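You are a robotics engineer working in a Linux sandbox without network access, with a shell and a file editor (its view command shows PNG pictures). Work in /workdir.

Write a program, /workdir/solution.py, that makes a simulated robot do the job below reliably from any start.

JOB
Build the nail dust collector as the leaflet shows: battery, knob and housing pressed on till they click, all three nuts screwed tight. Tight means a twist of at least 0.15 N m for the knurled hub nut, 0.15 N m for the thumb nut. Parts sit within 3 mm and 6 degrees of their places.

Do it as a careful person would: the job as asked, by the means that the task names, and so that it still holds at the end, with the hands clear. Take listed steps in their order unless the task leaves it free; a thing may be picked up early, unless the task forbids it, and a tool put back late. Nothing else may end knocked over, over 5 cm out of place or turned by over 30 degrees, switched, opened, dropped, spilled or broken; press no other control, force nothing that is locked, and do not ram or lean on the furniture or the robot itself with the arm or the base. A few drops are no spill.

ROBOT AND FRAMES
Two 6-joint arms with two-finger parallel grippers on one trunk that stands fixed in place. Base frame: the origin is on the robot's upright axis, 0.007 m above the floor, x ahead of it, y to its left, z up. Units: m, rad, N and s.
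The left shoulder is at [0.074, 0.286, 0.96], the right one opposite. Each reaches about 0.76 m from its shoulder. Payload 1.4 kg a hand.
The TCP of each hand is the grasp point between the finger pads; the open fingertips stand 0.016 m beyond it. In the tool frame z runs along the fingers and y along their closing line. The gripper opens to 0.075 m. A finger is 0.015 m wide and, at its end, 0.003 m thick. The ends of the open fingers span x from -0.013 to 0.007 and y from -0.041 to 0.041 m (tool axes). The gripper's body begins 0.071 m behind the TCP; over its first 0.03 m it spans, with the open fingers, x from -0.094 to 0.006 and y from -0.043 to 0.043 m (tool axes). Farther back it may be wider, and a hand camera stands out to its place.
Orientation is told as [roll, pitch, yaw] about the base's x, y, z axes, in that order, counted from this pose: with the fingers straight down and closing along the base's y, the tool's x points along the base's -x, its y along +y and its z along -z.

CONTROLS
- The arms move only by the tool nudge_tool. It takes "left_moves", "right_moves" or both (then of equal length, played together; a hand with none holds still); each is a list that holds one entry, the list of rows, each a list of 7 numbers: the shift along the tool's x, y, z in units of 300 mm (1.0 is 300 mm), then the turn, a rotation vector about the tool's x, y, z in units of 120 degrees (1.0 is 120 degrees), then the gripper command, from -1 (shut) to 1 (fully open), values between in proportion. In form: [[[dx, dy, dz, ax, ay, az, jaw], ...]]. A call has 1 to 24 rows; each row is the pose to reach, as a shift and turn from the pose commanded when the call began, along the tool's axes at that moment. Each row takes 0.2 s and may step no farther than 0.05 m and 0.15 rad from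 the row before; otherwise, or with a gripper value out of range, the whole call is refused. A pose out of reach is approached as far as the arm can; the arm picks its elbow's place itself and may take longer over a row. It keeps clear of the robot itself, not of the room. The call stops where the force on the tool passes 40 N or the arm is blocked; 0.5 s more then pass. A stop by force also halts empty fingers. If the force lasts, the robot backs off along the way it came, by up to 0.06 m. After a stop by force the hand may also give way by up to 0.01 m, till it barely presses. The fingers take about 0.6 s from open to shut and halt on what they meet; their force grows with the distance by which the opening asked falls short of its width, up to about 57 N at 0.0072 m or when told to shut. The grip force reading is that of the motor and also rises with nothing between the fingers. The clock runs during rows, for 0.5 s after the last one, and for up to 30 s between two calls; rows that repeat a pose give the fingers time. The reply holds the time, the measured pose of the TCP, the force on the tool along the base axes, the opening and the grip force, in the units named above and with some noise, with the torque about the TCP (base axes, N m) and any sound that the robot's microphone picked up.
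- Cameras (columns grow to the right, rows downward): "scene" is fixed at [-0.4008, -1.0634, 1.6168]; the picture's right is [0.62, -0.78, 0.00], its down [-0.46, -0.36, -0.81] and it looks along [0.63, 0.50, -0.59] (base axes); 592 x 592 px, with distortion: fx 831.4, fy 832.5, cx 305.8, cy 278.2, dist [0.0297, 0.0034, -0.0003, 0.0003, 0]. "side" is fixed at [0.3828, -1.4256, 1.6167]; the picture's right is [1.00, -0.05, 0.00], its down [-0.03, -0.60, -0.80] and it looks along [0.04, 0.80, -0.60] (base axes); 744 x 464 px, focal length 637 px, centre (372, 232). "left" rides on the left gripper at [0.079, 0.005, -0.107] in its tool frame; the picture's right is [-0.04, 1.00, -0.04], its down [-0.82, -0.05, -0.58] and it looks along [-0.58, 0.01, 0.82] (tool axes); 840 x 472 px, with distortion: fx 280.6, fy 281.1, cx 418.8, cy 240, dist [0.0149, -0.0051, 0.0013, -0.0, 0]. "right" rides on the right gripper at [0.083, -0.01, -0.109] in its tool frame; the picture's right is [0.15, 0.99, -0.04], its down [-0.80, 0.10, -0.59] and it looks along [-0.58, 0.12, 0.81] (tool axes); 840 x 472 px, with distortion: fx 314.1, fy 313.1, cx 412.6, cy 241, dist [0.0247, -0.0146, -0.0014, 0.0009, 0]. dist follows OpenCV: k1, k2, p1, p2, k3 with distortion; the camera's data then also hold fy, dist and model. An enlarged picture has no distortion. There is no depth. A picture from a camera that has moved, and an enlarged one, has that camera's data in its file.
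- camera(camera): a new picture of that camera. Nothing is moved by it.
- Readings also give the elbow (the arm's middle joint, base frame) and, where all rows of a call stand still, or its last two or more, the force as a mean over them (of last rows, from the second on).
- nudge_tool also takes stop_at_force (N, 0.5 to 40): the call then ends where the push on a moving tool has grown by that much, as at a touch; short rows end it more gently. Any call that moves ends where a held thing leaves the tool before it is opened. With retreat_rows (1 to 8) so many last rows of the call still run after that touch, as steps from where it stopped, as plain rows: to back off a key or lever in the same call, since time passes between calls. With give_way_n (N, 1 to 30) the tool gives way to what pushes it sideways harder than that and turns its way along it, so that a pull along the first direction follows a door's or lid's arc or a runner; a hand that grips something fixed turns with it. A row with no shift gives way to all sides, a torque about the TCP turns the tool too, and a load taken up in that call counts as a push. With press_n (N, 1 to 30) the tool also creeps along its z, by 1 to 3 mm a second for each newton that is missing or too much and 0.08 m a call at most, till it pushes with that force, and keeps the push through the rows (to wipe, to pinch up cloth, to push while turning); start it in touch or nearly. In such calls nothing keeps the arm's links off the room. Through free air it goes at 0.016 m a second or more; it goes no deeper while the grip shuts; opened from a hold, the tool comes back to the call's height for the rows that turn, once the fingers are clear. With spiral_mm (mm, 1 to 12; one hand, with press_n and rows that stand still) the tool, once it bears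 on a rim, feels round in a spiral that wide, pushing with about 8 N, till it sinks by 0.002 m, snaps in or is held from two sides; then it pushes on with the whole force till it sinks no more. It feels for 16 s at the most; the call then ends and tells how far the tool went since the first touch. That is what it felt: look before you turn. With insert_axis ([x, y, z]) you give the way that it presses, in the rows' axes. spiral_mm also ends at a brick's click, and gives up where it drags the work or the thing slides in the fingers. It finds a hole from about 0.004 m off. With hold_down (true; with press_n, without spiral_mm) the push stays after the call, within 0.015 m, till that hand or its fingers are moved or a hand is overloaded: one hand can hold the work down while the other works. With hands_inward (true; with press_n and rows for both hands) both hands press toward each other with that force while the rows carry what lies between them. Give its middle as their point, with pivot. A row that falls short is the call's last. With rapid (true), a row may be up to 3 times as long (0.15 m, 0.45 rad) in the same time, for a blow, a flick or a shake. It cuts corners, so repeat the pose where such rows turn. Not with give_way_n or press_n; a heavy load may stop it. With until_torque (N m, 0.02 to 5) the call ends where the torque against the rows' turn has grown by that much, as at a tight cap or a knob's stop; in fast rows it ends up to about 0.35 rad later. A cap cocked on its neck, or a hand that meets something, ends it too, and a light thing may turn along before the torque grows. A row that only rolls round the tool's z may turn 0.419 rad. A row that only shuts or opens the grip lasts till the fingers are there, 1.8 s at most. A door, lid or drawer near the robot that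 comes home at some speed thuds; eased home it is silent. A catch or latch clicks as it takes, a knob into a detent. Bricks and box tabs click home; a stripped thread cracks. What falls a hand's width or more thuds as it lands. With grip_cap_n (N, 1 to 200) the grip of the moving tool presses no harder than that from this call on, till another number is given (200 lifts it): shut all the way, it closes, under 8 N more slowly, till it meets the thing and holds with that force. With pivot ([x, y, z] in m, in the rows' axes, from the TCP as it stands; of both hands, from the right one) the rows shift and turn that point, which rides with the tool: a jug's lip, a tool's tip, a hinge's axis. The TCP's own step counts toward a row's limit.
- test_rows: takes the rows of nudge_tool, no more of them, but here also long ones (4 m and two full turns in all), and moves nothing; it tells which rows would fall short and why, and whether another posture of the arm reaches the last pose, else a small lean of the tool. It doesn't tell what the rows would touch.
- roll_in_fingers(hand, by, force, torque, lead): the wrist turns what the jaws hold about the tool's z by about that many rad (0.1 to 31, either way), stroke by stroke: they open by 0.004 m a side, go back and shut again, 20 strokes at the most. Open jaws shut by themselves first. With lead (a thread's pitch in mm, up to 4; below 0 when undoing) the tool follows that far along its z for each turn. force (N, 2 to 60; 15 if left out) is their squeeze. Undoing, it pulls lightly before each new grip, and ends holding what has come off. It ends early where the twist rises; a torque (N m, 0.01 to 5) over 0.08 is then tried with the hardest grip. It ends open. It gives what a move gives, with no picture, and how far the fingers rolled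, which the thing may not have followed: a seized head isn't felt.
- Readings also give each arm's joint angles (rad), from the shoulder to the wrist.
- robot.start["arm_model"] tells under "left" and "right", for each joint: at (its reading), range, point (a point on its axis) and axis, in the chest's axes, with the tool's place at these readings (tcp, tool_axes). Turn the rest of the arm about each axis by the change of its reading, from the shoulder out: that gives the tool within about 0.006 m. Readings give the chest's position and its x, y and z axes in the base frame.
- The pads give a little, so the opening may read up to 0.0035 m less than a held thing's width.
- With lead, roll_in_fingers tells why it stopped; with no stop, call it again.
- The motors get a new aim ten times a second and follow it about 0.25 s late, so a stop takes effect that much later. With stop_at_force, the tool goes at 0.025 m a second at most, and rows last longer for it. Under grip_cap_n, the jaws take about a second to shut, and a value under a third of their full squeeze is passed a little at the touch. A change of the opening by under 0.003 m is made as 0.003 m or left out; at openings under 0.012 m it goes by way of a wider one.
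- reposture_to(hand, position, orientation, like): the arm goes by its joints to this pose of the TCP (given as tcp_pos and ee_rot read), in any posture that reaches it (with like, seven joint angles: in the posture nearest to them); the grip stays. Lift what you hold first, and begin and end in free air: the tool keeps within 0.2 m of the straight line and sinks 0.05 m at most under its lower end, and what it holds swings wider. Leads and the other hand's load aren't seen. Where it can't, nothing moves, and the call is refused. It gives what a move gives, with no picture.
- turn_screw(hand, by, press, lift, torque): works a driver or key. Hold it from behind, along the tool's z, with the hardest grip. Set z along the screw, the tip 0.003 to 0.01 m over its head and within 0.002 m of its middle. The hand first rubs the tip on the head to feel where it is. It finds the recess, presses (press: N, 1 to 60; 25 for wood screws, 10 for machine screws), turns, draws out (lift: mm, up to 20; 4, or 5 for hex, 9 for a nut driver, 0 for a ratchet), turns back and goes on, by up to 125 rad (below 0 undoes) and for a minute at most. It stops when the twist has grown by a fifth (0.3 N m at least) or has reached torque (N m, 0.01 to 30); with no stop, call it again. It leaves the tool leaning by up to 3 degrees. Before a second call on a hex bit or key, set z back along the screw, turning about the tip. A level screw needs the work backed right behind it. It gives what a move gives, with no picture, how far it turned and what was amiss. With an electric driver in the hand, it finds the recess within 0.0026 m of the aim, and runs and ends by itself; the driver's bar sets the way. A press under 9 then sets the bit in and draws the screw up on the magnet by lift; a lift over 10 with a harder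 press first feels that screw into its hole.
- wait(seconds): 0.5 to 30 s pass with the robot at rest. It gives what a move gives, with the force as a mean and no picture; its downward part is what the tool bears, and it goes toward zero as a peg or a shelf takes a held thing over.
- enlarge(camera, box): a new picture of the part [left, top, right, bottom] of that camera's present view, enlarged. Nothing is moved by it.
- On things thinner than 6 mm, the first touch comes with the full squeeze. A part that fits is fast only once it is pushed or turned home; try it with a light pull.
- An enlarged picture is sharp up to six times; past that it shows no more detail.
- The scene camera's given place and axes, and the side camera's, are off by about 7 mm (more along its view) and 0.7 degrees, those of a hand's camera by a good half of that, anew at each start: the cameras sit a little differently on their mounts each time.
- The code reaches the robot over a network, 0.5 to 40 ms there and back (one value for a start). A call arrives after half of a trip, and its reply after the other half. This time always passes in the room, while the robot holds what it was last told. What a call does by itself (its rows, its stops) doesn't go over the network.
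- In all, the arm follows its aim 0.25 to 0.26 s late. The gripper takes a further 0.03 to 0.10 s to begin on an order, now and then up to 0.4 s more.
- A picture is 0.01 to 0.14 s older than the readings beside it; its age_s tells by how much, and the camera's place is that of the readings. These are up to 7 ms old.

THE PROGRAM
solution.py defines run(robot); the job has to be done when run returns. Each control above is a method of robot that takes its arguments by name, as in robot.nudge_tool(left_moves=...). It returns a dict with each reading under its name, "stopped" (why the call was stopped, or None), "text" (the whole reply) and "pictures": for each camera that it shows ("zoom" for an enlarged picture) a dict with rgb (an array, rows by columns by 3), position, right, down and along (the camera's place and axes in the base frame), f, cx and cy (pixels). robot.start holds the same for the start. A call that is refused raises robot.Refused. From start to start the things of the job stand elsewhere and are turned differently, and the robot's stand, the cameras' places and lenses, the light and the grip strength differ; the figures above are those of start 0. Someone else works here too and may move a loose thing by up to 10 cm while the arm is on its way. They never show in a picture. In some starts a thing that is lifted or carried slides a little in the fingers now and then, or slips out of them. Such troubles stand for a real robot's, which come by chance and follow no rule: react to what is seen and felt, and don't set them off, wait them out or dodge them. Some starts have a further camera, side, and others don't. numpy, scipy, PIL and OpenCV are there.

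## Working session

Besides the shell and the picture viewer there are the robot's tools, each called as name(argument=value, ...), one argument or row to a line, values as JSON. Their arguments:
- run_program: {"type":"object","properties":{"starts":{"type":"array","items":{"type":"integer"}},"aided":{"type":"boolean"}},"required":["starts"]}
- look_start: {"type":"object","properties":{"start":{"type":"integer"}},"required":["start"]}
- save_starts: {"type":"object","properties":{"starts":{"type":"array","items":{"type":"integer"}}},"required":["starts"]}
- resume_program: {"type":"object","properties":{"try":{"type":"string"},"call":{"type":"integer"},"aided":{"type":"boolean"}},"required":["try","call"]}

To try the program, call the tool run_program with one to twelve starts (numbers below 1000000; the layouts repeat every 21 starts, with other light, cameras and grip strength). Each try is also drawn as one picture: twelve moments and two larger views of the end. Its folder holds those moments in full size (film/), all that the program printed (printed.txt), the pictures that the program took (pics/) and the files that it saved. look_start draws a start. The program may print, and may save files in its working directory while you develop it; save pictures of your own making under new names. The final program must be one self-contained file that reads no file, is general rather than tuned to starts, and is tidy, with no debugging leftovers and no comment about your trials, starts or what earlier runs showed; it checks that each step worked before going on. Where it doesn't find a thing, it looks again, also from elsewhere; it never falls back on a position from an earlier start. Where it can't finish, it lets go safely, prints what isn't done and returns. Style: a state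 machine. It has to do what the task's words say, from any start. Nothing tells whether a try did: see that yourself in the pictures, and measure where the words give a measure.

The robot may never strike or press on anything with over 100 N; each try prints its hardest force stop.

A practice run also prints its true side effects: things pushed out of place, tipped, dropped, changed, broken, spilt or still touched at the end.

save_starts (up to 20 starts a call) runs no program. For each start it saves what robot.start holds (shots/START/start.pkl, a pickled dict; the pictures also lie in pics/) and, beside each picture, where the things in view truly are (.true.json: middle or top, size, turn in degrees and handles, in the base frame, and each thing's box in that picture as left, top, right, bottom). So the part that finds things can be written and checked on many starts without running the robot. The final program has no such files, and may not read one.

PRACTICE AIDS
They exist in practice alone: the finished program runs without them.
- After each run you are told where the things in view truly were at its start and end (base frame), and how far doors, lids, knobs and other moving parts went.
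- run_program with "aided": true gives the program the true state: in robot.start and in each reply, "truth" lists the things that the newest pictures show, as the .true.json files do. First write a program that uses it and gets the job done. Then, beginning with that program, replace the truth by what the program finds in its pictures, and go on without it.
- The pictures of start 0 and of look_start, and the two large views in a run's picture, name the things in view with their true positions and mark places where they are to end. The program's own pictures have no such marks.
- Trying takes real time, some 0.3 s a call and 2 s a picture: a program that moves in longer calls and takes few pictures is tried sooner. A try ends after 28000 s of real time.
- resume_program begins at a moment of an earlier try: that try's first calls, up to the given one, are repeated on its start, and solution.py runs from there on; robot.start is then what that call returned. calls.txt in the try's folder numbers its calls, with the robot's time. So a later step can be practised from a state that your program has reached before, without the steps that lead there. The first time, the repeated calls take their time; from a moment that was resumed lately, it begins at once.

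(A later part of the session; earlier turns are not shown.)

```bash
cd /workdir && cat src/57_scout.py src/60_plan.py
```

```text
# ---------------------------------------------------------------- finding things

class Scout:
    """Searches whole pictures for the things whose places are not known, and maps the table."""
    CELL = 2 * MM
    GROUND = np.stack(np.meshgrid(np.arange(0.1, 0.9, CELL), np.arange(-0.9, 0.6, CELL), 0.0, indexing="ij"), -1)[:, :, 0]

    def __init__(self, world):
        self.world, self.mistaken = world, []

    def overhead(self, camera, view, height, unmasked=()):
        """A view laid onto a plane over the table: the cells' places and colours, and which show nothing known."""
        bare = np.ones(view.rgb.shape[:2], np.uint8)
        for shape, scale, T in self.world.occluders(camera, [*self.world.boards, *unmasked]):
            for *_, corners in shape.solids:
                corners = apply(T, corners * MM * scale)
                if corners[:, 2].min() > 0.02:
                    cv2.fillConvexPoly(bare, cv2.convexHull(np.rint(view.project(corners)).astype(np.int32)), 0)
        places = self.GROUND + UP * (self.world.table.T[2, 3] + height)
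        uv = view.project(apply(inv(camera.T), places)).astype(np.float32)
        return places, view.colours(uv, 0.7), cv2.remap(cv2.erode(bare, np.ones((5, 5))), uv, None, cv2.INTER_NEAREST) > 0

    def clues(self, camera, view, kind):
        """Places where the view shows a blot of a kind's colour and size, the likeliest first."""
        world, height = self.world, kind.shape.middle[2] + Board.THICKNESS / 2
        perches = [thing for thing in world.things if world.boards and thing.scaled and kind.colour not in thing.shape.materials]
        places, colours, bare = self.overhead(camera, view, height, perches)
        suits = likeness(colours, kind.colour)[0] * bare
        if not kind.small:
            light = np.log(colours.mean(-1) + 12)
            suits *= ramp(cv2.morphologyEx(light, cv2.MORPH_GRADIENT, np.ones((3, 3))), 0.05, 0.2)
        size = kind.shape.extent / self.CELL
        stride = max(1, int(size / 5))
        blots = cv2.blur(cv2.blur(suits, (int(0.7 * size) | 1,) * 2), (int(0.7 * size) | 1,) * 2)[::stride, ::stride]
        peaks = np.argwhere((blots == ndimage.maximum_filter(blots, 7)) & (blots > 0.03))
        ring = np.array([rot_z(a)[:2, 0] for a in np.arange(12) * math.pi / 6]) * 1.6 * size / stride
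        around = ndimage.map_coordinates(blots, (peaks[:, None] + ring).transpose(2, 0, 1), order=1, mode="nearest")
        strength = blots[tuple(peaks.T)] - np.sort(around, 1)[:, -3 if kind.small else -5]
        found = []
        for k in np.argsort(-strength):
            place = places[tuple(peaks[k] * stride)]
            if (strength[k] > (0.1 if kind.small else 0.02) and all(norm(place - p) > kind.shape.extent / 2 for p in found)
                    and min(norm((place - arm.base)[:2]) for arm in world.arms) < 0.8 + kind.shape.extent):
                found.append(place)
        eye, lift = camera.T[:3, 3], UP * kind.shape.middle[2]
        others = [thing for thing in world.things + world.boards if thing not in perches]
        return [world.cast(eye - lift, place[None] - lift, others)[0] + lift for place in found[:kind.count + 4]]

    def guesses(self, camera, view, thing, place, radius, best=1):
        """The poses near a place, in the camera's frame, that suit a view best."""
        back = inv(camera.T)
        depths = (1.0,) if sum(other.known for other in self.world.things) > 1 else (1.0, 0.93, 1.07)
        poses = [pose(apply(back, place) * depth, back[:3, :3] @ R) @ pose(-thing.shape.middle * thing.scale)
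                 for depth in depths for R in thing.kind.attitudes()]
        return search(view, thing.shape, thing.scale, poses, radius, self.others(camera, thing), best)

    def others(self, camera, thing):
        return self.world.occluders(camera, self.world.boards + [thing])

    def examine(self, camera, thing, place, radius=0.012, least_share=0.6):
        """Takes a close picture of a place, and enters the thing if it is there."""
        world, shape, others = self.world, thing.shape, self.others(camera, thing)
        view = world.snap(camera, place[None], 1.3 * shape.extent + radius)

        def fitted(T, reach):
            return Fit(view, shape, thing.scale, T, T, np.diag(spread(20, 6) ** 2), others, reach)

        def merit(fit):
            upright = abs((camera.T @ fit.T)[2, 2]) > math.cos(12 * DEG)
            return fit.score * min(1.0, fit.share / 0.8) + 0.05 * upright

        guesses = self.guesses(camera, view, thing, place, radius, 7 if thing.kind.small else 3) if view else []
        fits = [fitted(T, reach) for _, T, reach in guesses]
        if thing.kind.turns == 2 and not thing.kind.small:
            fits += [fitted(turned(fit.T, 4)[1], 8.0) for fit in fits]
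        self.fit = fit = max(fits, key=merit, default=None)
        least_share *= 1.0 if shape is thing.kind.shape else 0.3
        if fit is None or fit.score < (0.52 if thing.scaled else 0.8) or fit.share < least_share:
            return False
        if not thing.known and not self.vacant(apply(camera.T @ fit.T, shape.middle * thing.scale), thing):
            return False
        thing.shape = thing.kind.shape
        thing.put(camera, camera.T @ fit.T, spread(50, 10))
        world.accept(camera, thing, fit)
        world.rest(thing)
        thing.known = True
        return True

    def leads(self, views, thing):
        """Cameras and places that are worth a close picture, the most promising first."""
        clues = [(rank, camera, place) for camera, view in views.items()
                 for rank, place in enumerate(self.clues(camera, view, thing.kind))]
        doubtful = []
        for _, camera, place in sorted(clues, key=lambda clue: clue[0] + 2 * norm(clue[2] - clue[1].T[:3, 3])):
            if self.vacant(place, thing):
                for score, T, _ in self.guesses(camera, views[camera], thing, place, 0.6 * thing.shape.extent):
                    lead = camera, apply(camera.T @ T, thing.shape.middle * thing.scale)
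                    self.score = score
                    if score > (0.62 if thing.kind.small else 0.45):
                        yield lead
                    elif score > 0.25:
                        doubtful.append((score, lead))
        for self.score, lead in sorted(doubtful, key=lambda item: -item[0])[:thing.kind.count + 2]:
            if self.vacant(lead[1], thing):
                yield lead

    def vacant(self, place, thing):
        taken = [other.middle for other in self.world.all(thing.kind) if other.known]
        taken += [middle for kind, middle in self.mistaken if kind is thing.kind]
        return all(norm((middle - place)[:2]) > 0.02 for middle in taken)

    def scan(self, cameras):
        world = self.world
        views = {camera: world.picture(camera) for camera in cameras}
        for kind in sorted(KIT, key=lambda kind: not all(thing.known for thing in world.all(kind))):
            missing = [thing for thing in world.all(kind) if not thing.known]
            for camera, place in self.leads(views, missing[0]) if missing else ():
                if self.examine(camera, missing[-1], place) and missing.pop() and not missing:
                    break
            if not kind.small and kind is not LEAFLET and not missing and not world.boards:
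                for camera, view in views.items():
                    world.sight(camera, view, world.all(kind)[0])
        return views

    def votes(self, views, among):
        """For each cell, how many views show board there, how many the table top and how many something else."""
        votes = np.zeros((3, *among.shape), np.float32)
        for camera, view in views.items():
            _, colours, bare = self.overhead(camera, view, Board.THICKNESS)
            r, g, b = np.moveaxis(np.log(colours + 12), -1, 0)
            shade = np.stack([r - b, g - (r + b) / 2, 0.3 * g], -1)
            samples = shade[bare & (among > 0)]
            if len(samples) > 5000:
                samples = samples[np.argsort(samples[:, 0])]
                cool, warm = np.median(samples[:len(samples) // 3], 0), np.median(samples[-len(samples) // 5:], 0)
                board, top = (np.linalg.norm(shade - c, axis=-1) < norm(warm - cool) / 2 for c in (cool, warm))
                votes += np.array([board, top, ~board & ~top]) * bare * (1.0 if camera.parent else 0.5)
        return votes

    def map_table(self, views):
        """Enters the two boards, which lie among the parts."""
        world, cells = self.world, self.GROUND[..., :2]
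        middles = np.array([thing.middle[:2] for thing in world.things if thing.known and thing.scaled])
        among = np.zeros(cells.shape[:2], np.uint8)
        cv2.fillConvexPoly(among, cv2.convexHull(((middles - cells[0, 0]) / self.CELL)[:, ::-1].astype(np.int32)), 1)
        board, top, other = self.votes(views, among)
        evidence = board - top - 0.3 * other

        def square(p, points):
            local = np.abs((points - p[:2]) @ rot_z(p[2] * 7)[:2, :2])
            return ramp(p[3] / 2 - np.maximum(local[..., 0], local[..., 1]), -self.CELL, self.CELL)

        for _ in range(2):
            trusted = np.where(among, evidence, np.minimum(evidence, 0))
            start = cells[among > 0][cv2.blur(trusted, (int(0.27 / self.CELL),) * 2)[among > 0].argmax()]
            near = np.linalg.norm(cells - start, axis=-1) < 0.26
            points, values, p = cells[near], evidence[near], np.array([*start, 0.0, 0.29])
            for _ in range(2):
                p = optimize.minimize(lambda p: -values @ square(p, points) + ((p[3] - 0.29) / MM) ** 2 / 5, p, method="Nelder-Mead",
                                      options=dict(initial_simplex=p + 0.015 * np.eye(5, 4), xatol=2e-4, fatol=3)).x
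            world.boards.append(Board(world.belief, p[3]))
            landmark = min((thing for thing in world.things if thing.known and not thing.kind.small),
                           key=lambda thing: norm(thing.middle[:2] - p[:2]))
            world.boards[-1].lay(world.table, landmark, pose((*p[:2], 0), rot_z(p[2] * 7)))
            evidence = evidence - 9 * square(p, cells)


# ---------------------------------------------------------------- choosing grips, places and paths

PICK_GAP, RELEASE_GAP = 16 * MM, 9 * MM
TILTS = np.array([0, 7, -7, 14, -14, 21, -21, 28, -28, 35, -35, 41, -41, 46, 50]) * DEG
TIPS = np.array([(x, 0, z) for z, *ends, _, _ in FINGER[:2] for x in ends]) * MM - PINCH
RELAY_COST = 3.0
CARE = 5.0  # An awkward hand counts more at a seat: it sees the seat badly, and a push bends its wrist.
TRUNK_FRONT = 0.16


class Move(collections.namedtuple("Move", "cost arm thing hand width source goal seat", defaults=[None] * 7)):
    """The hand takes a thing that has the source pose and brings it to the goal, which lies in the seat if one is named."""

    def __bool__(self):
        return self.arm is not None


NO_MOVE = Move(math.inf)


def hold(point, yaw, tilt):
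    """The hand's pose for a grip. However it is tilted, the fingertips reach equally far down."""
    R = hand_axes(yaw, tilt)
    return pose(point - UP * (np.min(TIPS @ R[2]) + TIPS[0, 2]) - R @ PINCH, R)


def upright_holds(thing):
    """Poses of the hand in a thing's frame, each with the width between the fingers."""
    return [(hold(point * thing.scale, yaw, tilt), width * thing.scale)
            for point, width, yaw in thing.kind.grips for tilt in TILTS]


def toppled_holds(thing):
    lying = pose(thing.shape.middle * thing.scale, thing.upper_side @ rot_y(math.pi / 2))
    length, width, height = np.ptp(thing.corners(inv(lying)), axis=0)
    return [(lying @ hold(UP * max(0.0, 8 * MM - height / 2), k * math.pi / 2, tilt), length if k % 2 else width)
            for k in range(4) for tilt in TILTS]


def strain(arm, T, rise=0.04):
    """How awkward tool poses are for an arm; infinite where it cannot get there and rise from there."""
    T = T.copy()
    T[..., :2, 3] += unit(T[..., :2, 3] - arm.base[:2]) * 4 * MM
    low, high = (inverse(arm.base, raised(T, dz)) - arm.faults[:6] for dz in (0.0, rise))
    spare = np.minimum(leeway(low), leeway(high))
    tilt = np.arccos(np.clip(-T[..., 2, :3] @ rot_y(7 * DEG)[:, 2], -1, 1))
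    cost = ((tilt / (25 * DEG)) ** 2 + (T[..., 2, 1] / 0.25) ** 2 + 0.15 * low[..., 5] ** 2
            + ramp(-high[..., 2], -1.0, -0.4) ** 2 + 2 * ramp(-spare, -0.2, 0.0) ** 2)
    return np.where(spare > 0.02, cost, math.inf)


def distance_from(arm, points):
    return np.linalg.norm(points[..., :2] - arm.base[:2], axis=-1)


def joint_line(arm, a, b):
    poses = [forward(arm.base, q)[0] for q in np.linspace(a, b, 7)]
    steps = [gap(A, B) for A, B in zip(poses, poses[1:])]
    count = int(6 * max(max(norm(d[:3]) / 0.042, norm(d[3:]) / 0.135) for d in steps)) + 1
    return list(np.linspace(a, b, count + 1)[1:])


def lifted(arm, q, height):
    """A posture like q with the tool at least so high."""
    T = forward(arm.base, q)[0]
    if height <= T[2, 3]:
        return q
    straight = inverse(arm.base, raised(T, height - T[2, 3]))
    if leeway(straight) > 0.02:
        return straight
    for _ in range(3):
        p = forward(arm.base, q)[0][:3, 3]
        q = q - np.eye(6)[1] * (height - p[2]) / distance_from(arm, p)
    return q


class Planner:
    CELL, ORIGIN, CELLS = 5 * MM, np.array([0.1, -0.9]), (300, 160)

    def __init__(self, world):
        self.world = world
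        self.reserved, self.ignored = [], []

    def clearance(self, body, bodies, limit):
        """How far a body is from the table, the robot's trunk and the other bodies, up to the limit."""
        shape, scale, T = body
        x, _, z = apply(T, shape.corners * scale).T
        limit = min(limit, z.min() - self.world.table.T[2, 3], np.maximum(x - TRUNK_FRONT, z - self.world.right.base[2]).min())
        for other in bodies:
            limit = separation(body, other, limit)
        return limit

    def crowding(self, T, opening, held, bodies):
        """How tight it is for a hand at T that opens so wide round the held body. The fingertips may brush a board."""
        opening, boards = round(min(opening, FULL_OPENING) / MM), [board.shape for board in self.world.boards]
        hand = hand_shape(opening), 1.0, raised(T, 5 * MM)
        tips = self.clearance(hand, [body for body in bodies + [held] if body[0] not in boards], 4 * MM) / MM
        if tips < 2:
            return math.inf
        tips = self.clearance(hand, [body for body in bodies if body[0] in boards], tips * MM) / MM
        rest = self.clearance((hand_shape(opening, tips=False), 1.0, T), bodies, 14 * MM) / MM
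        return math.inf if rest < 3 else ((4 - tips) / 1.5) ** 2 + ((14 - rest) / 6) ** 2

    def cheapest(self, arm, thing, goals, onward, best, seat=None, ghosts=()):
        """The best move of a thing to one of the goals, which have these onward costs, if it beats the best so far."""
        swivels = np.array([0, -15, 15, -30, 30] if thing.toppled and not arm.load else [0]) * DEG
        if arm.load:
            holds, sources = [(inv(thing.local), arm.width)], thing.T[None]
        elif thing.toppled:
            holds = toppled_holds(thing)
            sources = np.array([pose(thing.middle, rot_z(a)) @ shifted(thing.T, -thing.middle) for a in swivels])
        else:
            holds, sources = upright_holds(thing), turned(thing.T, thing.kind.turns)
        weight, rise = (CARE, seat.mouth + 0.02) if seat else (0.5, 0.04)
        foot, bodies = thing.corners(goals[0])[:, 2].min(), self.world.bodies([thing, *self.ignored]) + list(ghosts)
        take, put = np.zeros((len(holds), len(sources))), np.full((len(holds), len(goals)), math.inf)
        for h, (G, width) in enumerate(holds):
            if not arm.load:
                take[h] = strain(arm, sources @ G) + 0.1 * np.linalg.norm(sources @ G - arm.T, axis=(1, 2)) + 25 * swivels ** 2
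            lowest = apply(goals[0] @ G, hand_shape(round(width / MM)).corners)[:, 2].min()
            if take[h].min() + np.min(onward) < best.cost and lowest > foot - 3 * MM:
                put[h] = weight * strain(arm, goals @ G, rise) + onward
        checked = {(0, 0, PICK_GAP)} if arm.load else set()
        for gain in np.linspace(0, 1.5, 500):
            h = np.argmin(take.min(1) + put.min(1))
            (G, width), s, g = holds[h], take[h].argmin(), put[h].argmin()
            if take[h, s] + put[h, g] + gain >= best.cost:
                break
            for costs, k, X, spare in ((take, s, sources[s], PICK_GAP), (put, g, goals[g], RELEASE_GAP)):
                if (h, k, spare) not in checked and take[h, s] < math.inf:
                    checked.add((h, k, spare))
                    costs[h, k] += self.crowding(X @ G, width + spare, thing.body(X), bodies)
            if take[h, s] + put[h, g] < best.cost:
                best = Move(take[h, s] + put[h, g], arm, thing, sources[s] @ G, width, sources[s], goals[g], seat)
        return best

    def spots(self, thing, attitudes, obstacles):
        """Poses on a grid over the table, for each attitude, and a cost for the lack of flat room round each."""
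        world, roomy, flat = self.world, np.zeros(self.CELLS, np.uint8), np.ones(self.CELLS, np.uint8)

        def hull(points, origin=self.ORIGIN):
            return cv2.convexHull(np.rint((points[:, :2] - origin) / self.CELL).astype(np.int32))

        boards = [apply(board.T, board.shape.corners) for board in world.boards]
        cv2.fillConvexPoly(roomy, hull(np.vstack(boards)), 1)
        delicate = thing.kind.small or thing.kind is CHASSIS
        free = cv2.dilate(roomy, np.ones((3, 3)), iterations=0 if delicate else 6)
        cv2.polylines(flat, [hull(board) for board in boards], True, 0)
        for shape, scale, T in obstacles:
            corners = apply(T, shape.corners * scale)
            taller = corners[:, 2] - world.table.T[2, 3] - thing.shape.high[2]
            outline = hull(corners[taller <= max(0.025, taller.min() + MM)])
            for mask, margin in ((free, 0.02), (roomy, 0.02 + np.clip(taller.max(), 0, 0.09))):
                cv2.fillConvexPoly(mask, outline, 0)
                cv2.polylines(mask, [outline], True, 0, round(margin / self.CELL))
        room = np.dstack([cv2.distanceTransform(mask, cv2.DIST_L2, 3) for mask in (free, roomy, flat)]) * self.CELL
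        cells = 3 * np.argwhere(free[::3, ::3])[:, ::-1]
        places = np.column_stack([self.ORIGIN + cells * self.CELL, np.zeros(len(cells))])
        places[:, 2] = world.ground(places, world.things)
        half = int(thing.shape.extent / self.CELL) + 1
        poses, rooms = [], []
        for R in attitudes:
            T = pose(-R @ thing.shape.middle * thing.scale, R)
            corners, footprint = thing.corners(T), np.zeros((2 * half + 1,) * 2, np.uint8)
            cv2.fillConvexPoly(footprint, hull(corners, -half * self.CELL), 1)
            rooms.append(cv2.erode(room, footprint)[cells[:, 1], cells[:, 0]])
            poses.append(np.tile(raised(T, 3 * MM - corners[:, 2].min()), (len(cells), 1, 1)))
            poses[-1][:, :3, 3] += places
        poses, rooms = np.array(poses), np.minimum(rooms, 1.0) / MM
        lack = np.where(rooms > 6, (np.maximum(0, 25 - rooms) / (14, 14, 12)) ** 2, (math.inf, 5.0, math.inf if delicate else 4.0))
        return poses, lack.sum(-1) + 2 * np.linalg.norm(places - thing.middle, axis=-1)

    def finishing_holds(self, thing, seat):
        """The best few ways to hold a thing in its seat: cost, arm and hold."""
        goals, bodies, found = turned(seat.pose(), seat.turns), self.world.bodies([thing, *self.ignored]), {}
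        holds = upright_holds(thing)
        costs = np.array([[strain(arm, goals @ G, seat.mouth + 0.02) for G, _ in holds] for arm in self.world.arms])
        for a, h, g in np.argwhere(np.isfinite(costs))[np.argsort(costs[np.isfinite(costs)])][:200]:
            if (a, h) not in found and len(found) < 8:
                G, width = holds[h]
                tight = self.crowding(goals[g] @ G, width + RELEASE_GAP, thing.body(goals[g]), bodies)
                if tight < math.inf:
                    found[a, h] = (CARE * costs[a, h, g] + tight, self.world.arms[a], G)
        return list(found.values())

    def relay(self, thing, seat, best=NO_MOVE):
        """The best move to a free spot from where the thing gets to its seat well, unless the given one is better."""
        world = self.world
        finishes = self.finishing_holds(thing, seat) if seat else []
        finishes = finishes or [(0.0, self.nearest_arm(world.chassis), G) for k in (1, 5, 9)
                                for G, _ in upright_holds(thing)[k::len(TILTS)]]
        least = RELAY_COST + min(cost for cost, _, _ in finishes)
        askew = (25 if thing.kind.turns == ROUND else 10) * DEG
        for tilt, extra in [(0.0, 0.0), (askew, 1.0), (math.pi / 2, 4 * RELAY_COST)][:3 if thing.toppled else 1]:
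            if least + extra >= best.cost:
                break
            side = thing.upper_side.T if thing.toppled else np.eye(3)
            yaws = [rot_z(2 * math.pi * k / ROUND) for k in range(ROUND)]
            goals, costs = self.spots(thing, [R @ rot_y(-tilt) @ side for R in yaws],
                                      world.bodies([thing, *world.boards, *self.ignored]) + self.reserved)
            standing = goals @ pose(R=side.T @ rot_y(tilt) @ side)
            onward = np.min([cost + strain(arm, standing @ G) for cost, arm, G in finishes], 0)
            onward = np.tile(onward.reshape(thing.kind.turns, -1, goals.shape[1]).min(0), (thing.kind.turns, 1))
            goals, costs = goals.reshape(-1, 4, 4), (costs + onward + RELAY_COST + extra).ravel()
            for arm in self.free_arms(thing):
                reach = distance_from(arm, goals[:, :3, 3])
                averted = 1 + np.sum(goals[:, :2, 2] * (goals[:, :2, 3] - arm.base[:2]), 1) / reach
                total = costs + (tilt > askew) * (((reach - 0.4) / 0.08) ** 2 + 3 * averted)
                handy = np.argsort(total + (np.maximum(0, reach - 0.45) / 0.1) ** 2)[:3000]
                best = self.cheapest(arm, thing, goals[handy], total[handy], best)
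        return best

    def free_arms(self, thing):
        return [arm for arm in self.world.arms if arm.load is thing] or sorted(
            self.world.arms, key=lambda arm: distance_from(arm, thing.middle))

    def nearest_arm(self, thing):
        return min(self.world.arms, key=lambda arm: distance_from(arm, thing.middle))

    def direct(self, thing, goals, seat=None):
        best = NO_MOVE
        for arm in self.free_arms(thing):
            best = self.cheapest(arm, thing, goals, 0.0, best, seat)
        return best

    def bring(self, thing, seat):
        """The next move of a thing on the way to its seat."""
        return self.relay(thing, seat, NO_MOVE if thing.toppled else self.direct(thing, turned(seat.pose(), seat.turns), seat))

    def berth(self):
        """A better place for the chassis, if there is one. It leaves room for a hand that leans over to a far part."""
        world, chassis = self.world, self.world.chassis

        def remoteness(T):
            reach = distance_from(self.nearest_arm(chassis), (T @ (FAN_X * MM, 0, 0, 1))[..., :3])
            return (np.maximum(0, np.abs(reach - 0.41) - 0.03) / 0.035) ** 2

        def covers(point, radius):
            local = np.abs(np.einsum("nij,ni->nj", poses[:, :2, :2], point[:2] - poses[:, :2, 3]))
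            return np.linalg.norm(np.maximum(0, local - chassis.shape.high[:2] * chassis.scale), axis=1) < radius

        attitudes = [rot_z(heading(chassis.T[:3, 0]) + turn * DEG) for turn in (0, -10, 10)]
        poses, costs = self.spots(chassis, attitudes, [])
        poses, costs = poses.reshape(-1, 4, 4), (0.4 * costs + remoteness(poses) + RELAY_COST + [[0], [0.2], [0.2]]).ravel()
        for thing in world.loose():
            costs += covers(thing.middle, thing.shape.extent + 0.02) * (0.3 if thing.toppled else 0.5 + 35 * thing.shape.extent)
            outward = (thing.middle - self.nearest_arm(thing).base) * (1, 1, 0)
            if norm(outward) > 0.63:
                costs += 8 * covers(thing.middle - 0.135 * unit(outward), 0.05)
        return poses[costs.argmin()] if costs.min() < remoteness(chassis.T) else None

    def in_the_way(self, but):
        """The loose things that lie where room is reserved, or could not be taken once that room is filled."""
        def hemmed_in(thing):
            goals = raised(turned(thing.T, 1 if thing.toppled else thing.kind.turns), 0.01)
            return not any(self.cheapest(arm, thing, goals, 0.0, Move(8.0), None, self.reserved) for arm in self.world.arms)

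        gaps = [(min(separation(thing.body(), ghost, 0.15) for ghost in self.reserved), thing)
                for thing in self.world.loose() if thing.kind is not but]
        return [thing for room, thing in gaps if room < 0.01 or (room < 0.15 and but is HOUSING and hemmed_in(thing))]

    def hindrances(self, thing, errand):
        """Loose things that stand in the way of an errand with this one. As each is named, the errand's room is reserved."""
        reserved = self.reserved
        others = sorted(set(self.world.loose()) - {thing}, key=lambda other: norm(other.middle - thing.middle))
        for group in [[other] for other in others] + [[other for other in others if other.kind.small], others]:
            self.reserved, self.ignored = reserved, group
            move, self.ignored = errand(), []
            if move and group:
                room = [(hand_shape(round((move.width + PICK_GAP) / MM)), 1.0, move.hand), thing.body(move.goal)]
                self.reserved = reserved + room
                yield min(group, key=lambda other: min(separation(other.body(), body, 0.3) for body in room))

    def stroke(self, seat):
        """The longest turn that an arm can give a nut in one grip: the arm, and the hand's poses in the nut's frame."""
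        nut, best, turner = seat.thing, [], None
        (point, width, _), bodies = nut.kind.grips[0], self.world.bodies([nut])
        for arm, tilt in itertools.product(self.free_arms(nut), TILTS[TILTS >= 0]):
            run, longest = [], best
            for yaw in heading(seat.pose()[:3, :3].T @ (nut.middle - arm.base)) + np.arange(2.0, -2.0, -0.135):
                G = hold(point * nut.scale, yaw, tilt)
                T = seat.pose() @ G
                fits = strain(arm, T) < math.inf and self.crowding(T, width + 0.012, nut.body(seat.pose()), bodies) < 2
                run = run + [G] if fits else []
                longest = max(longest, run, key=len)
            if len(longest) > 1.1 * len(best):
                best, turner = longest, arm
        if len(best) < 4:
            raise Setback(f"no arm can turn the {nut.name}")
        return turner, np.array(best)

    def path(self, arm, T, opening):
        """Postures that lead to a tool pose over whatever is in the way, no higher than needed."""
        ends, bodies = [arm.true_q, inverse(arm.base, T)], self.world.bodies([arm.load])

        def room(H):
            limit = self.clearance((hand_shape(round(opening / MM)), 1.0, H), bodies, 0.02)
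            return self.clearance(arm.load.body(H @ arm.load.local), bodies, limit) if arm.load else limit

        needed = [min(0.008, room(arm.T) - 4 * MM), 0.016, min(0.008, room(T) - 4 * MM)]
        heights = min(arm.T[2, 3], T[2, 3]) + np.arange(0, 0.32, 0.015)
        for share, height in itertools.product((1.0, 0.3), heights):
            stops = [ends[0], *(lifted(arm, q, height) for q in ends), ends[1]]
            legs = [[] if a is b else joint_line(arm, a, b) for a, b in zip(stops, stops[1:])]
            if all(room(H) >= min(least, least * share) for first, leg, least in zip(stops, legs, needed)
                   for H in dense([forward(arm.base, q)[0] for q in [first] + leg], 0.02)):
                return sum(legs, [])
        raise Setback(f"the {arm.side} arm has no clear path")
```

```bash
cd /workdir && cat src/55_world.py src/25_parts.py src/10_arm.py
```

```text
# ---------------------------------------------------------------- the robot and the table

class World:
    FIT_ERROR, SQUASHED_FIT_ERROR = spread((0.12, 0.12, 0.5), 0.25), spread((0.15, 0.15, 15), 2)

    def __init__(self, robot):
        self.robot, self.belief = robot, Belief()
        self.left, self.right = self.arms = [Arm(robot, self.belief, side) for side in ("left", "right")]
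        self.fixed = [Camera(self.belief, name, robot.start["pictures"][name])
                      for name in ("scene", "side") if name in robot.start["pictures"]]
        self.table = Frame(self.belief, None, pose((0, 0, self.right.base[2] - 0.22)), spread((0, 0, 15), 0))
        self.things = [Thing(self.belief, kind) for kind in KIT for _ in range(kind.count)]
        self.chassis, self.boards = self.all(CHASSIS)[0], []

    def all(self, kind):
        return [thing for thing in self.things if thing.kind is kind]

    def loose(self):
        """The parts that lie about."""
        return [thing for thing in self.things if thing.known and not thing.seat and thing.kind not in (CHASSIS, LEAFLET)]

    def bodies(self, but=()):
        """What is known to stand on the table."""
        things = [thing for thing in self.things if (self.chassis if thing.seat else thing).known]
        return [thing.body() for thing in things + self.boards if thing not in but]

    def lose(self, thing):
        """Gives a thing up for lost. The chassis will be sought with all that is built on it."""
        thing.known = bool(thing.seat)
        if thing is self.chassis:
            whole = Shape(0)
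            for part in [thing] + [part for part in self.things if part.seat]:
                T = part.seen_from(thing)
                whole.add(part.kind.shape, pose(T[:3, 3] / (thing.scale * MM), T[:3, :3]))
            thing.shape = whole.done()
        raise Setback(f"the {thing.name} is not where it was expected")

    def cast(self, eye, points, but=()):
        """Where rays from the eye first meet a known thing on their way to the points."""
        share = np.ones(len(points))
        for shape, scale, T in self.bodies(but):
            share = np.minimum(share, shape.hits(apply(inv(T), eye) / scale, apply(inv(T), points) / scale).min(0))
        return eye + (points - eye) * share[:, None]

    def ground(self, points, but=()):
        """The heights of what lies under the points."""
        points = points * (1, 1, 0) + UP * self.table.T[2, 3]
        return self.cast(points.mean(0) + 20 * UP, points, but)[:, 2]

    def rest(self, thing):
        """Takes it that a thing lies on what is under it."""
        if thing.kind.flip is not None and thing.T[2, 2] < 0:
            thing.local = thing.local @ pose(thing.kind.flip[:3, 3] * thing.scale, thing.kind.flip[:3, :3])
        thing.attach(self.table)
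        T, corners = thing.local, thing.corners()
        around = np.vstack([thing.middle, corners + unit((corners - thing.middle) * (1, 1, 0)) * 8 * MM])
        under = self.ground(around, [thing]) if self.boards else self.table.T[2, 3] + np.array([0, Board.THICKNESS])
        uneven = np.ptp(under) / MM
        level = pose(T[:3, 3] + UP * (np.median(under) - corners[:, 2].min()), rot_exp(np.cross(T[:3, 2], UP)) @ T[:3, :3])
        sway = 1e3 if lean(T) > 12 * DEG else 0.3 + uneven / 4
        thing.pin(level, spread((1e4, 1e4, 1 + 0.6 * uneven), (sway, sway, 1e3)))

    def occluders(self, camera, but=()):
        hands = [(hand_shape(round(arm.width / MM), arm.camera is not camera), 1.0, arm.T) for arm in self.arms]
        back = inv(camera.T)
        return [(shape, scale, back @ T) for shape, scale, T in self.bodies(but) + hands]

    def snap(self, camera, points, margin):
        """An enlarged picture of the points with a margin (m) round them, or None if they are out of view."""
        points, whole = apply(inv(camera.T), points), camera.whole
        points = points[points[:, 2] > 0.03]
        if not len(points):
            return None
        uv, pad = whole.project(points), whole.f * margin / points[:, 2:]
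        low, high = np.maximum((uv - pad).min(0), 0), np.minimum((uv + pad).max(0), whole.size)
        if np.any(high - low < 4):
            return None
        half = whole.size * min(1.0, max(np.max((high - low) / whole.size), 1 / 6)) / 2
        middle = np.clip((low + high) / 2, half, whole.size - half)
        return self.picture(camera, [*(middle - half), *(middle + half)])

    def picture(self, camera, box=None):
        box = np.rint(box or [0, 0, *camera.whole.size]).astype(int).tolist()
        picture = self.robot.enlarge(camera=camera.name, box=box)["pictures"]["zoom"]
        if camera.parent:
            camera.parent.note(camera_pose(picture) @ inv(camera.given))
        return View(picture)

    def expect(self, camera, frame):
        """A frame's believed pose in a camera's frame, how that hangs on the state, and its covariance."""
        expected, H = frame.seen_from(camera), frame.jacobian_from(camera)
        if frame.scaled:
            H[:3, self.belief.states[0]] -= expected[:3, 3]
        return expected, H, H @ self.belief.P @ H.T + np.diag(spread(0.5, 0.4) ** 2)

    def accept(self, camera, frame, fit):
        _, H, _ = self.expect(camera, frame)
        before, ray = self.belief.scale, unit(fit.T[:3, 3])
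        axes = twice(rot_exp(np.cross(UP, ray)))
        squashed = any(arm.load is frame and frame.kind is DAMPER for arm in self.arms)
        error = (self.SQUASHED_FIT_ERROR if squashed else self.FIT_ERROR) * np.repeat([max(1.0, norm(fit.T[:3, 3]) / 0.2), 1.0], 3)
        soften = np.linalg.inv(np.eye(6) + fit.information @ axes @ np.diag(error ** 2) @ axes.T)

        def residual():
            size = self.belief.scale / before if frame.scaled else 1.0
            return gap(pose(fit.T[:3, 3] * size, fit.T[:3, :3]), frame.seen_from(camera))

        self.belief.update(H, soften @ fit.information, residual, soften @ fit.pull)

    @staticmethod
    def match(view, shape, scale, expected, covariance, others):
        """The best fit of a shape near where it is expected."""
        middle = apply(expected, shape.middle * scale)
        L, across = lever(middle - expected[:3, 3]), np.eye(3) - np.outer(unit(middle), unit(middle))
        radius = 3 * math.sqrt(np.linalg.eigvalsh(across @ (L @ covariance @ L.T)[:3, :3] @ across)[-1])
        fits = [Fit(view, shape, scale, expected, expected, covariance, others,
                    min(30.0, max(8.0, min(radius, 3 * MM) * view.f / middle[2])))]
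        if fits[0].score < 0.8 or radius > 4 * MM:
            telling = np.eye(3) - np.outer(expected[:3, 2], expected[:3, 2]) * (shape.extent < 0.02)
            variances, axes = np.linalg.eigh(telling @ covariance[3:, 3:] @ telling)
            step = max(4 * DEG, 2.5 * MM / shape.extent)
            count = min(4, int(2.5 * math.sqrt(variances[-1]) / step + 0.5))
            poses = [pose(middle, rot_exp(axes[:, -1] * k * step)) @ shifted(expected, -middle) for k in range(-count, count + 1)]
            fits += [Fit(view, shape, scale, start, expected, covariance, others, reach)
                     for _, start, reach in search(view, shape, scale, poses, radius + 3 * MM, others, 2)]
        for fit in fits:
            d = gap(fit.T, expected)
            fit.surprise = d @ np.linalg.solve(covariance, d)
        return max(fits, key=lambda fit: fit.score - 0.002 * fit.surprise)

    def sight(self, camera, view, thing, least=0.0):
        """Learns from a view where a thing is, if it shows it there with at least this score."""
        expected, _, covariance = self.expect(camera, thing)
        if not view or apply(expected, thing.shape.middle)[2] < 0.03:
            return False
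        fit = self.match(view, thing.shape, thing.scale, expected, covariance, self.occluders(camera, [thing]))
        thing.fit = fit
        if fit.score < max(least, thing.kind.least_score) or (fit.share < 0.12 and fit.count < 60) or fit.surprise > 60:
            return False
        self.accept(camera, thing, fit)
        thing.score = fit.score
        return True

    def sight_load(self, arm, view, slip):
        """Sees that the held thing is there. Its pose is changed only if it plainly has slid between the fingers."""
        thing, camera, certain = arm.load, arm.camera, self.belief.P.copy()
        if not view:
            return False
        T = thing.seen_from(camera)
        still = Fit(view, thing.shape, thing.scale, T, T, np.diag(spread(0.03, 0.03) ** 2), self.occluders(camera, [thing]), 4)
        thing.still = still
        if still.score > 0.9 * thing.score:
            return True
        thing.loosen(slip * spread((2, 0.15, 2), (0.4, 7, 0.4)), PINCH)
        if self.sight(camera, view, thing, still.score + 0.1):
            return True
        self.belief.P = certain
        return still.score > 0.6 * thing.score

    def look(self, camera, thing):
        return self.sight(camera, self.snap(camera, thing.corners(), 0.02), thing)

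    def find_fingers(self, arm):
        """Learns how a hand's camera sits from where it sees the fingers."""
        shape = hand_shape(round(arm.width / MM, 1), body=False, fine=True)
        view = self.snap(arm.camera, apply(arm.T, shape.corners[shape.corners[:, 2] > -0.02]), 0.02)
        expected, _, covariance = self.expect(arm.camera, arm)
        fit = self.match(view, shape, 1.0, expected, covariance, [])
        arm.fit = fit
        if fit.score > 0.5:
            self.accept(arm.camera, arm, fit)
        return fit.score > 0.5


# ---------------------------------------------------------------- the kit, in mm at its nominal size

FAN_X, POST, PLATE_TOP, POD_TOP, BAY_FLOOR, STUD_Y = -28, 40, 12, 32, 18, 71
BAY, KNOB_SHAFT = (68, 26), (68, -36)


def span(half, middle=0.0):
    return middle - half, middle + half


def quarter_turns(x=0.0, first=0.0):
    return [pose((x, 0, 0), rot_z(first + k * math.pi / 2)) for k in range(4)]


def chassis_shape():
    s = Shape(2.5)
    s.box(span(100), span(70), (0, PLATE_TOP), SLATE, 3.5)
    s.box((41, 95), span(59), (PLATE_TOP - 0.5, POD_TOP), GREY, 0.4, edges="y")
    s.box((46, 90), span(64), (PLATE_TOP - 0.5, POD_TOP), GREY, 0.4, edges="x")
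    for x, y in itertools.product((46, 90), span(59)):
        s.cylinder(x, y, (PLATE_TOP, POD_TOP), 5, GREY, edges="z")
    s.patch(span(17.3, BAY[0]), span(23.3, BAY[1]), POD_TOP, HOLE)
    s.pin(*KNOB_SHAFT, (POD_TOP, 44))
    for place in quarter_turns(FAN_X):
        s.pin(*apply(place, (POST, POST, 0))[:2], (PLATE_TOP, 34))
        s.box(span(1.4, 55.8), span(20), (10, 20), WHITE, 1.3, place=place)
    return s.done()


def housing_shape():
    s = Shape(3)
    for k, place in enumerate(quarter_turns()):
        s.box((58, 62), span(62), (0, 72), GREY, 0.5, "yz" if k % 2 else "y", place)
        s.box((54, 58), span(40), (59, 62), GREY, 0.0, "", place)
        for i in range(-4, 5):
            s.patch((-29, -7), span(2.45, 11 * i), 62, BLACK, place @ pose(R=rot_y(math.pi / 2)))
    for k in (-1, 1):
        s.box(span(12), (k * 61, k * 80), (62, 72), GREY, 1.0)
        s.pin(0, k * STUD_Y, (72, 90))
    return s.done()


def filter_shape():
    s = Shape(2.5)
    for place in quarter_turns():
        s.box((53.3, 57.3), span(57.3), (0, 10), BLACK, 0.6, "y", place)
    s.box(span(53.3), span(53.3), (0, 8), WHITE, edges="")
    for k in (-1, 1):
        s.box(span(1.4, k * 35), span(16), (0, 26), BLACK, 0.6)
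    return s.done()


def grille_shape():
    s = Shape(2.5)
    for k in (-1, 1):
        s.box(span(62), (k * 56, k * 62), (0, 4), PINK, 0.6, "x")
        s.box((k * 53.2, k * 62), span(57), (0, 4), PINK, 0.6, "y")
        s.box(span(12), (k * 59, k * 80), (0, 4), PINK, 1.2)
        s.hole(0, k * STUD_Y, 4, 3.6)
    for i in range(-3, 4):
        s.box(span(3, 14 * i), span(57), (0, 4), PINK, 0.6, "y")
    s.box(span(6), span(30), (4, 18), PINK, 3)
    return s.done()


def motor_shape():
    s = Shape(1.5)
    for place in quarter_turns(first=math.pi / 4):
        x, y, _ = apply(place, (POST * math.sqrt(2), 0, 0))
        s.box((16, 50.5), span(5), (0, 4), BLACK, 0.6, "x", place)
        s.cylinder(x, y, (0, 4), 8, BLACK, bevel=0.5)
        s.hole(x, y, 4, 3.6, material=CREASE)
    s.cylinder(0, 0, (0, 18), 17, STEEL, edges="tz", bevel=0.6)
    s.pin(0, 0, (18, 47))
    return s.done()


def impeller_shape():
    s = Shape(1.5)
    s.cylinder(0, 0, (0, 18), 16, GREEN, bevel=0.5)
    s.hole(0, 0, 18, 3.35)
    s.hole(0, 0, 0, 3.35, -1)
    for k in range(6):
        s.box((14, 46.8), span(9.8), (0.3, 1), GREEN, 0.3, place=pose((0, 0, 5.5), rot_z(k * math.pi / 3) @ rot_x(24 * DEG)))
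    return s.done()


def battery_shape():
    s = Shape(1.5)
    s.box(span(17), span(23), (0, 31), BLACK, 1.5, "bz")
    s.box(span(17), span(23), (27.5, 43.6), GREEN, 3.5, "tz")
    for place, (x, y) in zip(quarter_turns(), [(17, 21), (23, 15)] * 2):
        s.border(*apply(place, [(x, -y, 31), (x, y, 31)]), place[:3, 0], -UP, GREEN)
    return s.done()


def knob_shape():
    s = Shape(0.7)
    s.cylinder(0, 0, (0, 14), 11, PINK, edges="bz", bevel=1.0)
    s.cylinder(0, 0, (13, 14), 11, PINK, edges="t")
    s.cylinder(0, 0, (14, 16), 11, PINK, 9, edges="t")
    s.hole(0, 0, 0, 3.35, -1)
    return s.done()


def ring_shape(radius, height, material):
    s = Shape(0.6)
    s.cylinder(0, 0, (0, height), radius, material, bevel=0.5)
    s.hole(0, 0, height, 3.35)
    s.hole(0, 0, 0, 3.35, -1)
    return s.done()


def leaflet_shape():
    s = Shape(6, creases=False)
    s.box(span(210), (0, 297), (-2, 0), PAPER, place=pose((0, -70, 2), rot_x(62 * DEG)))
    return s.done()


# ---------------------------------------------------------------- arm kinematics

SHOULDER_OUT, UPPER_ARM, FOREARM, ELBOW_CRANK, WRIST_LINK = 0.02, 0.264, 0.25224, 0.24017, 0.074
WRIST_TO_TCP = np.array([0.044, 0.0, 0.1663])
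JOINT_LOW = np.array([-2.58, -1.53, 0.40, -1.53, -1.53, -2.05])
JOINT_HIGH = np.array([2.58, 2.05, 3.05, 1.53, 1.53, 2.05])


def forward(base, q):
    """Tool pose, and a point and the axis of every joint."""
    R1 = rot_z(q[0])
    R2 = R1 @ rot_y(q[1])
    R3 = R1 @ rot_y(q[1] + q[2] - ELBOW_CRANK)
    R4 = R1 @ rot_y(q[1] + q[2] + q[3])
    R6 = R4 @ rot_x(q[4]) @ rot_z(q[5])
    p2 = base + R1[:, 0] * SHOULDER_OUT
    p3 = p2 + R2[:, 2] * UPPER_ARM
    p4 = p3 + R3[:, 2] * FOREARM
    p5 = p4 + R4[:, 2] * WRIST_LINK
    axes = np.array([UP, R1[:, 1], R1[:, 1], R1[:, 1], R4[:, 0], R6[:, 2]])
    return pose(p5 + R6 @ WRIST_TO_TCP, R6), np.array([base, p2, p3, p4, p5, p5]), axes


def inverse(base, T):
    """Joint angles for one tool pose or many. Out of reach the elbow comes out straight, which is past its limit."""
    R = T[..., :3, :3]
    x, y, height = np.moveaxis(T[..., :3, 3] - R @ WRIST_TO_TCP - base, -1, 0)
    swing = np.arctan2(y, x)
    c, s = np.cos(swing)[..., None], np.sin(swing)[..., None]
    ahead, aside = c * R[..., 0, :] + s * R[..., 1, :], c * R[..., 1, :] - s * R[..., 0, :]
    pitch = np.arctan2(ahead[..., 2], R[..., 2, 2]) % (2 * math.pi)
    r, z = np.hypot(x, y) - SHOULDER_OUT - WRIST_LINK * np.sin(pitch), height - WRIST_LINK * np.cos(pitch)
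    bend = np.arccos(np.clip((r * r + z * z - UPPER_ARM ** 2 - FOREARM ** 2) / (2 * UPPER_ARM * FOREARM), -1, 1))
    shoulder = np.arctan2(r, z) - np.arctan2(FOREARM * np.sin(bend), UPPER_ARM + FOREARM * np.cos(bend))
    elbow = bend + ELBOW_CRANK
    return np.stack([swing, shoulder, elbow, pitch - shoulder - elbow,
                     -np.arcsin(np.clip(aside[..., 2], -1, 1)), np.arctan2(aside[..., 0], aside[..., 1])], -1)


def leeway(q):
    return np.minimum(q - JOINT_LOW, JOINT_HIGH - q).min(-1)
```

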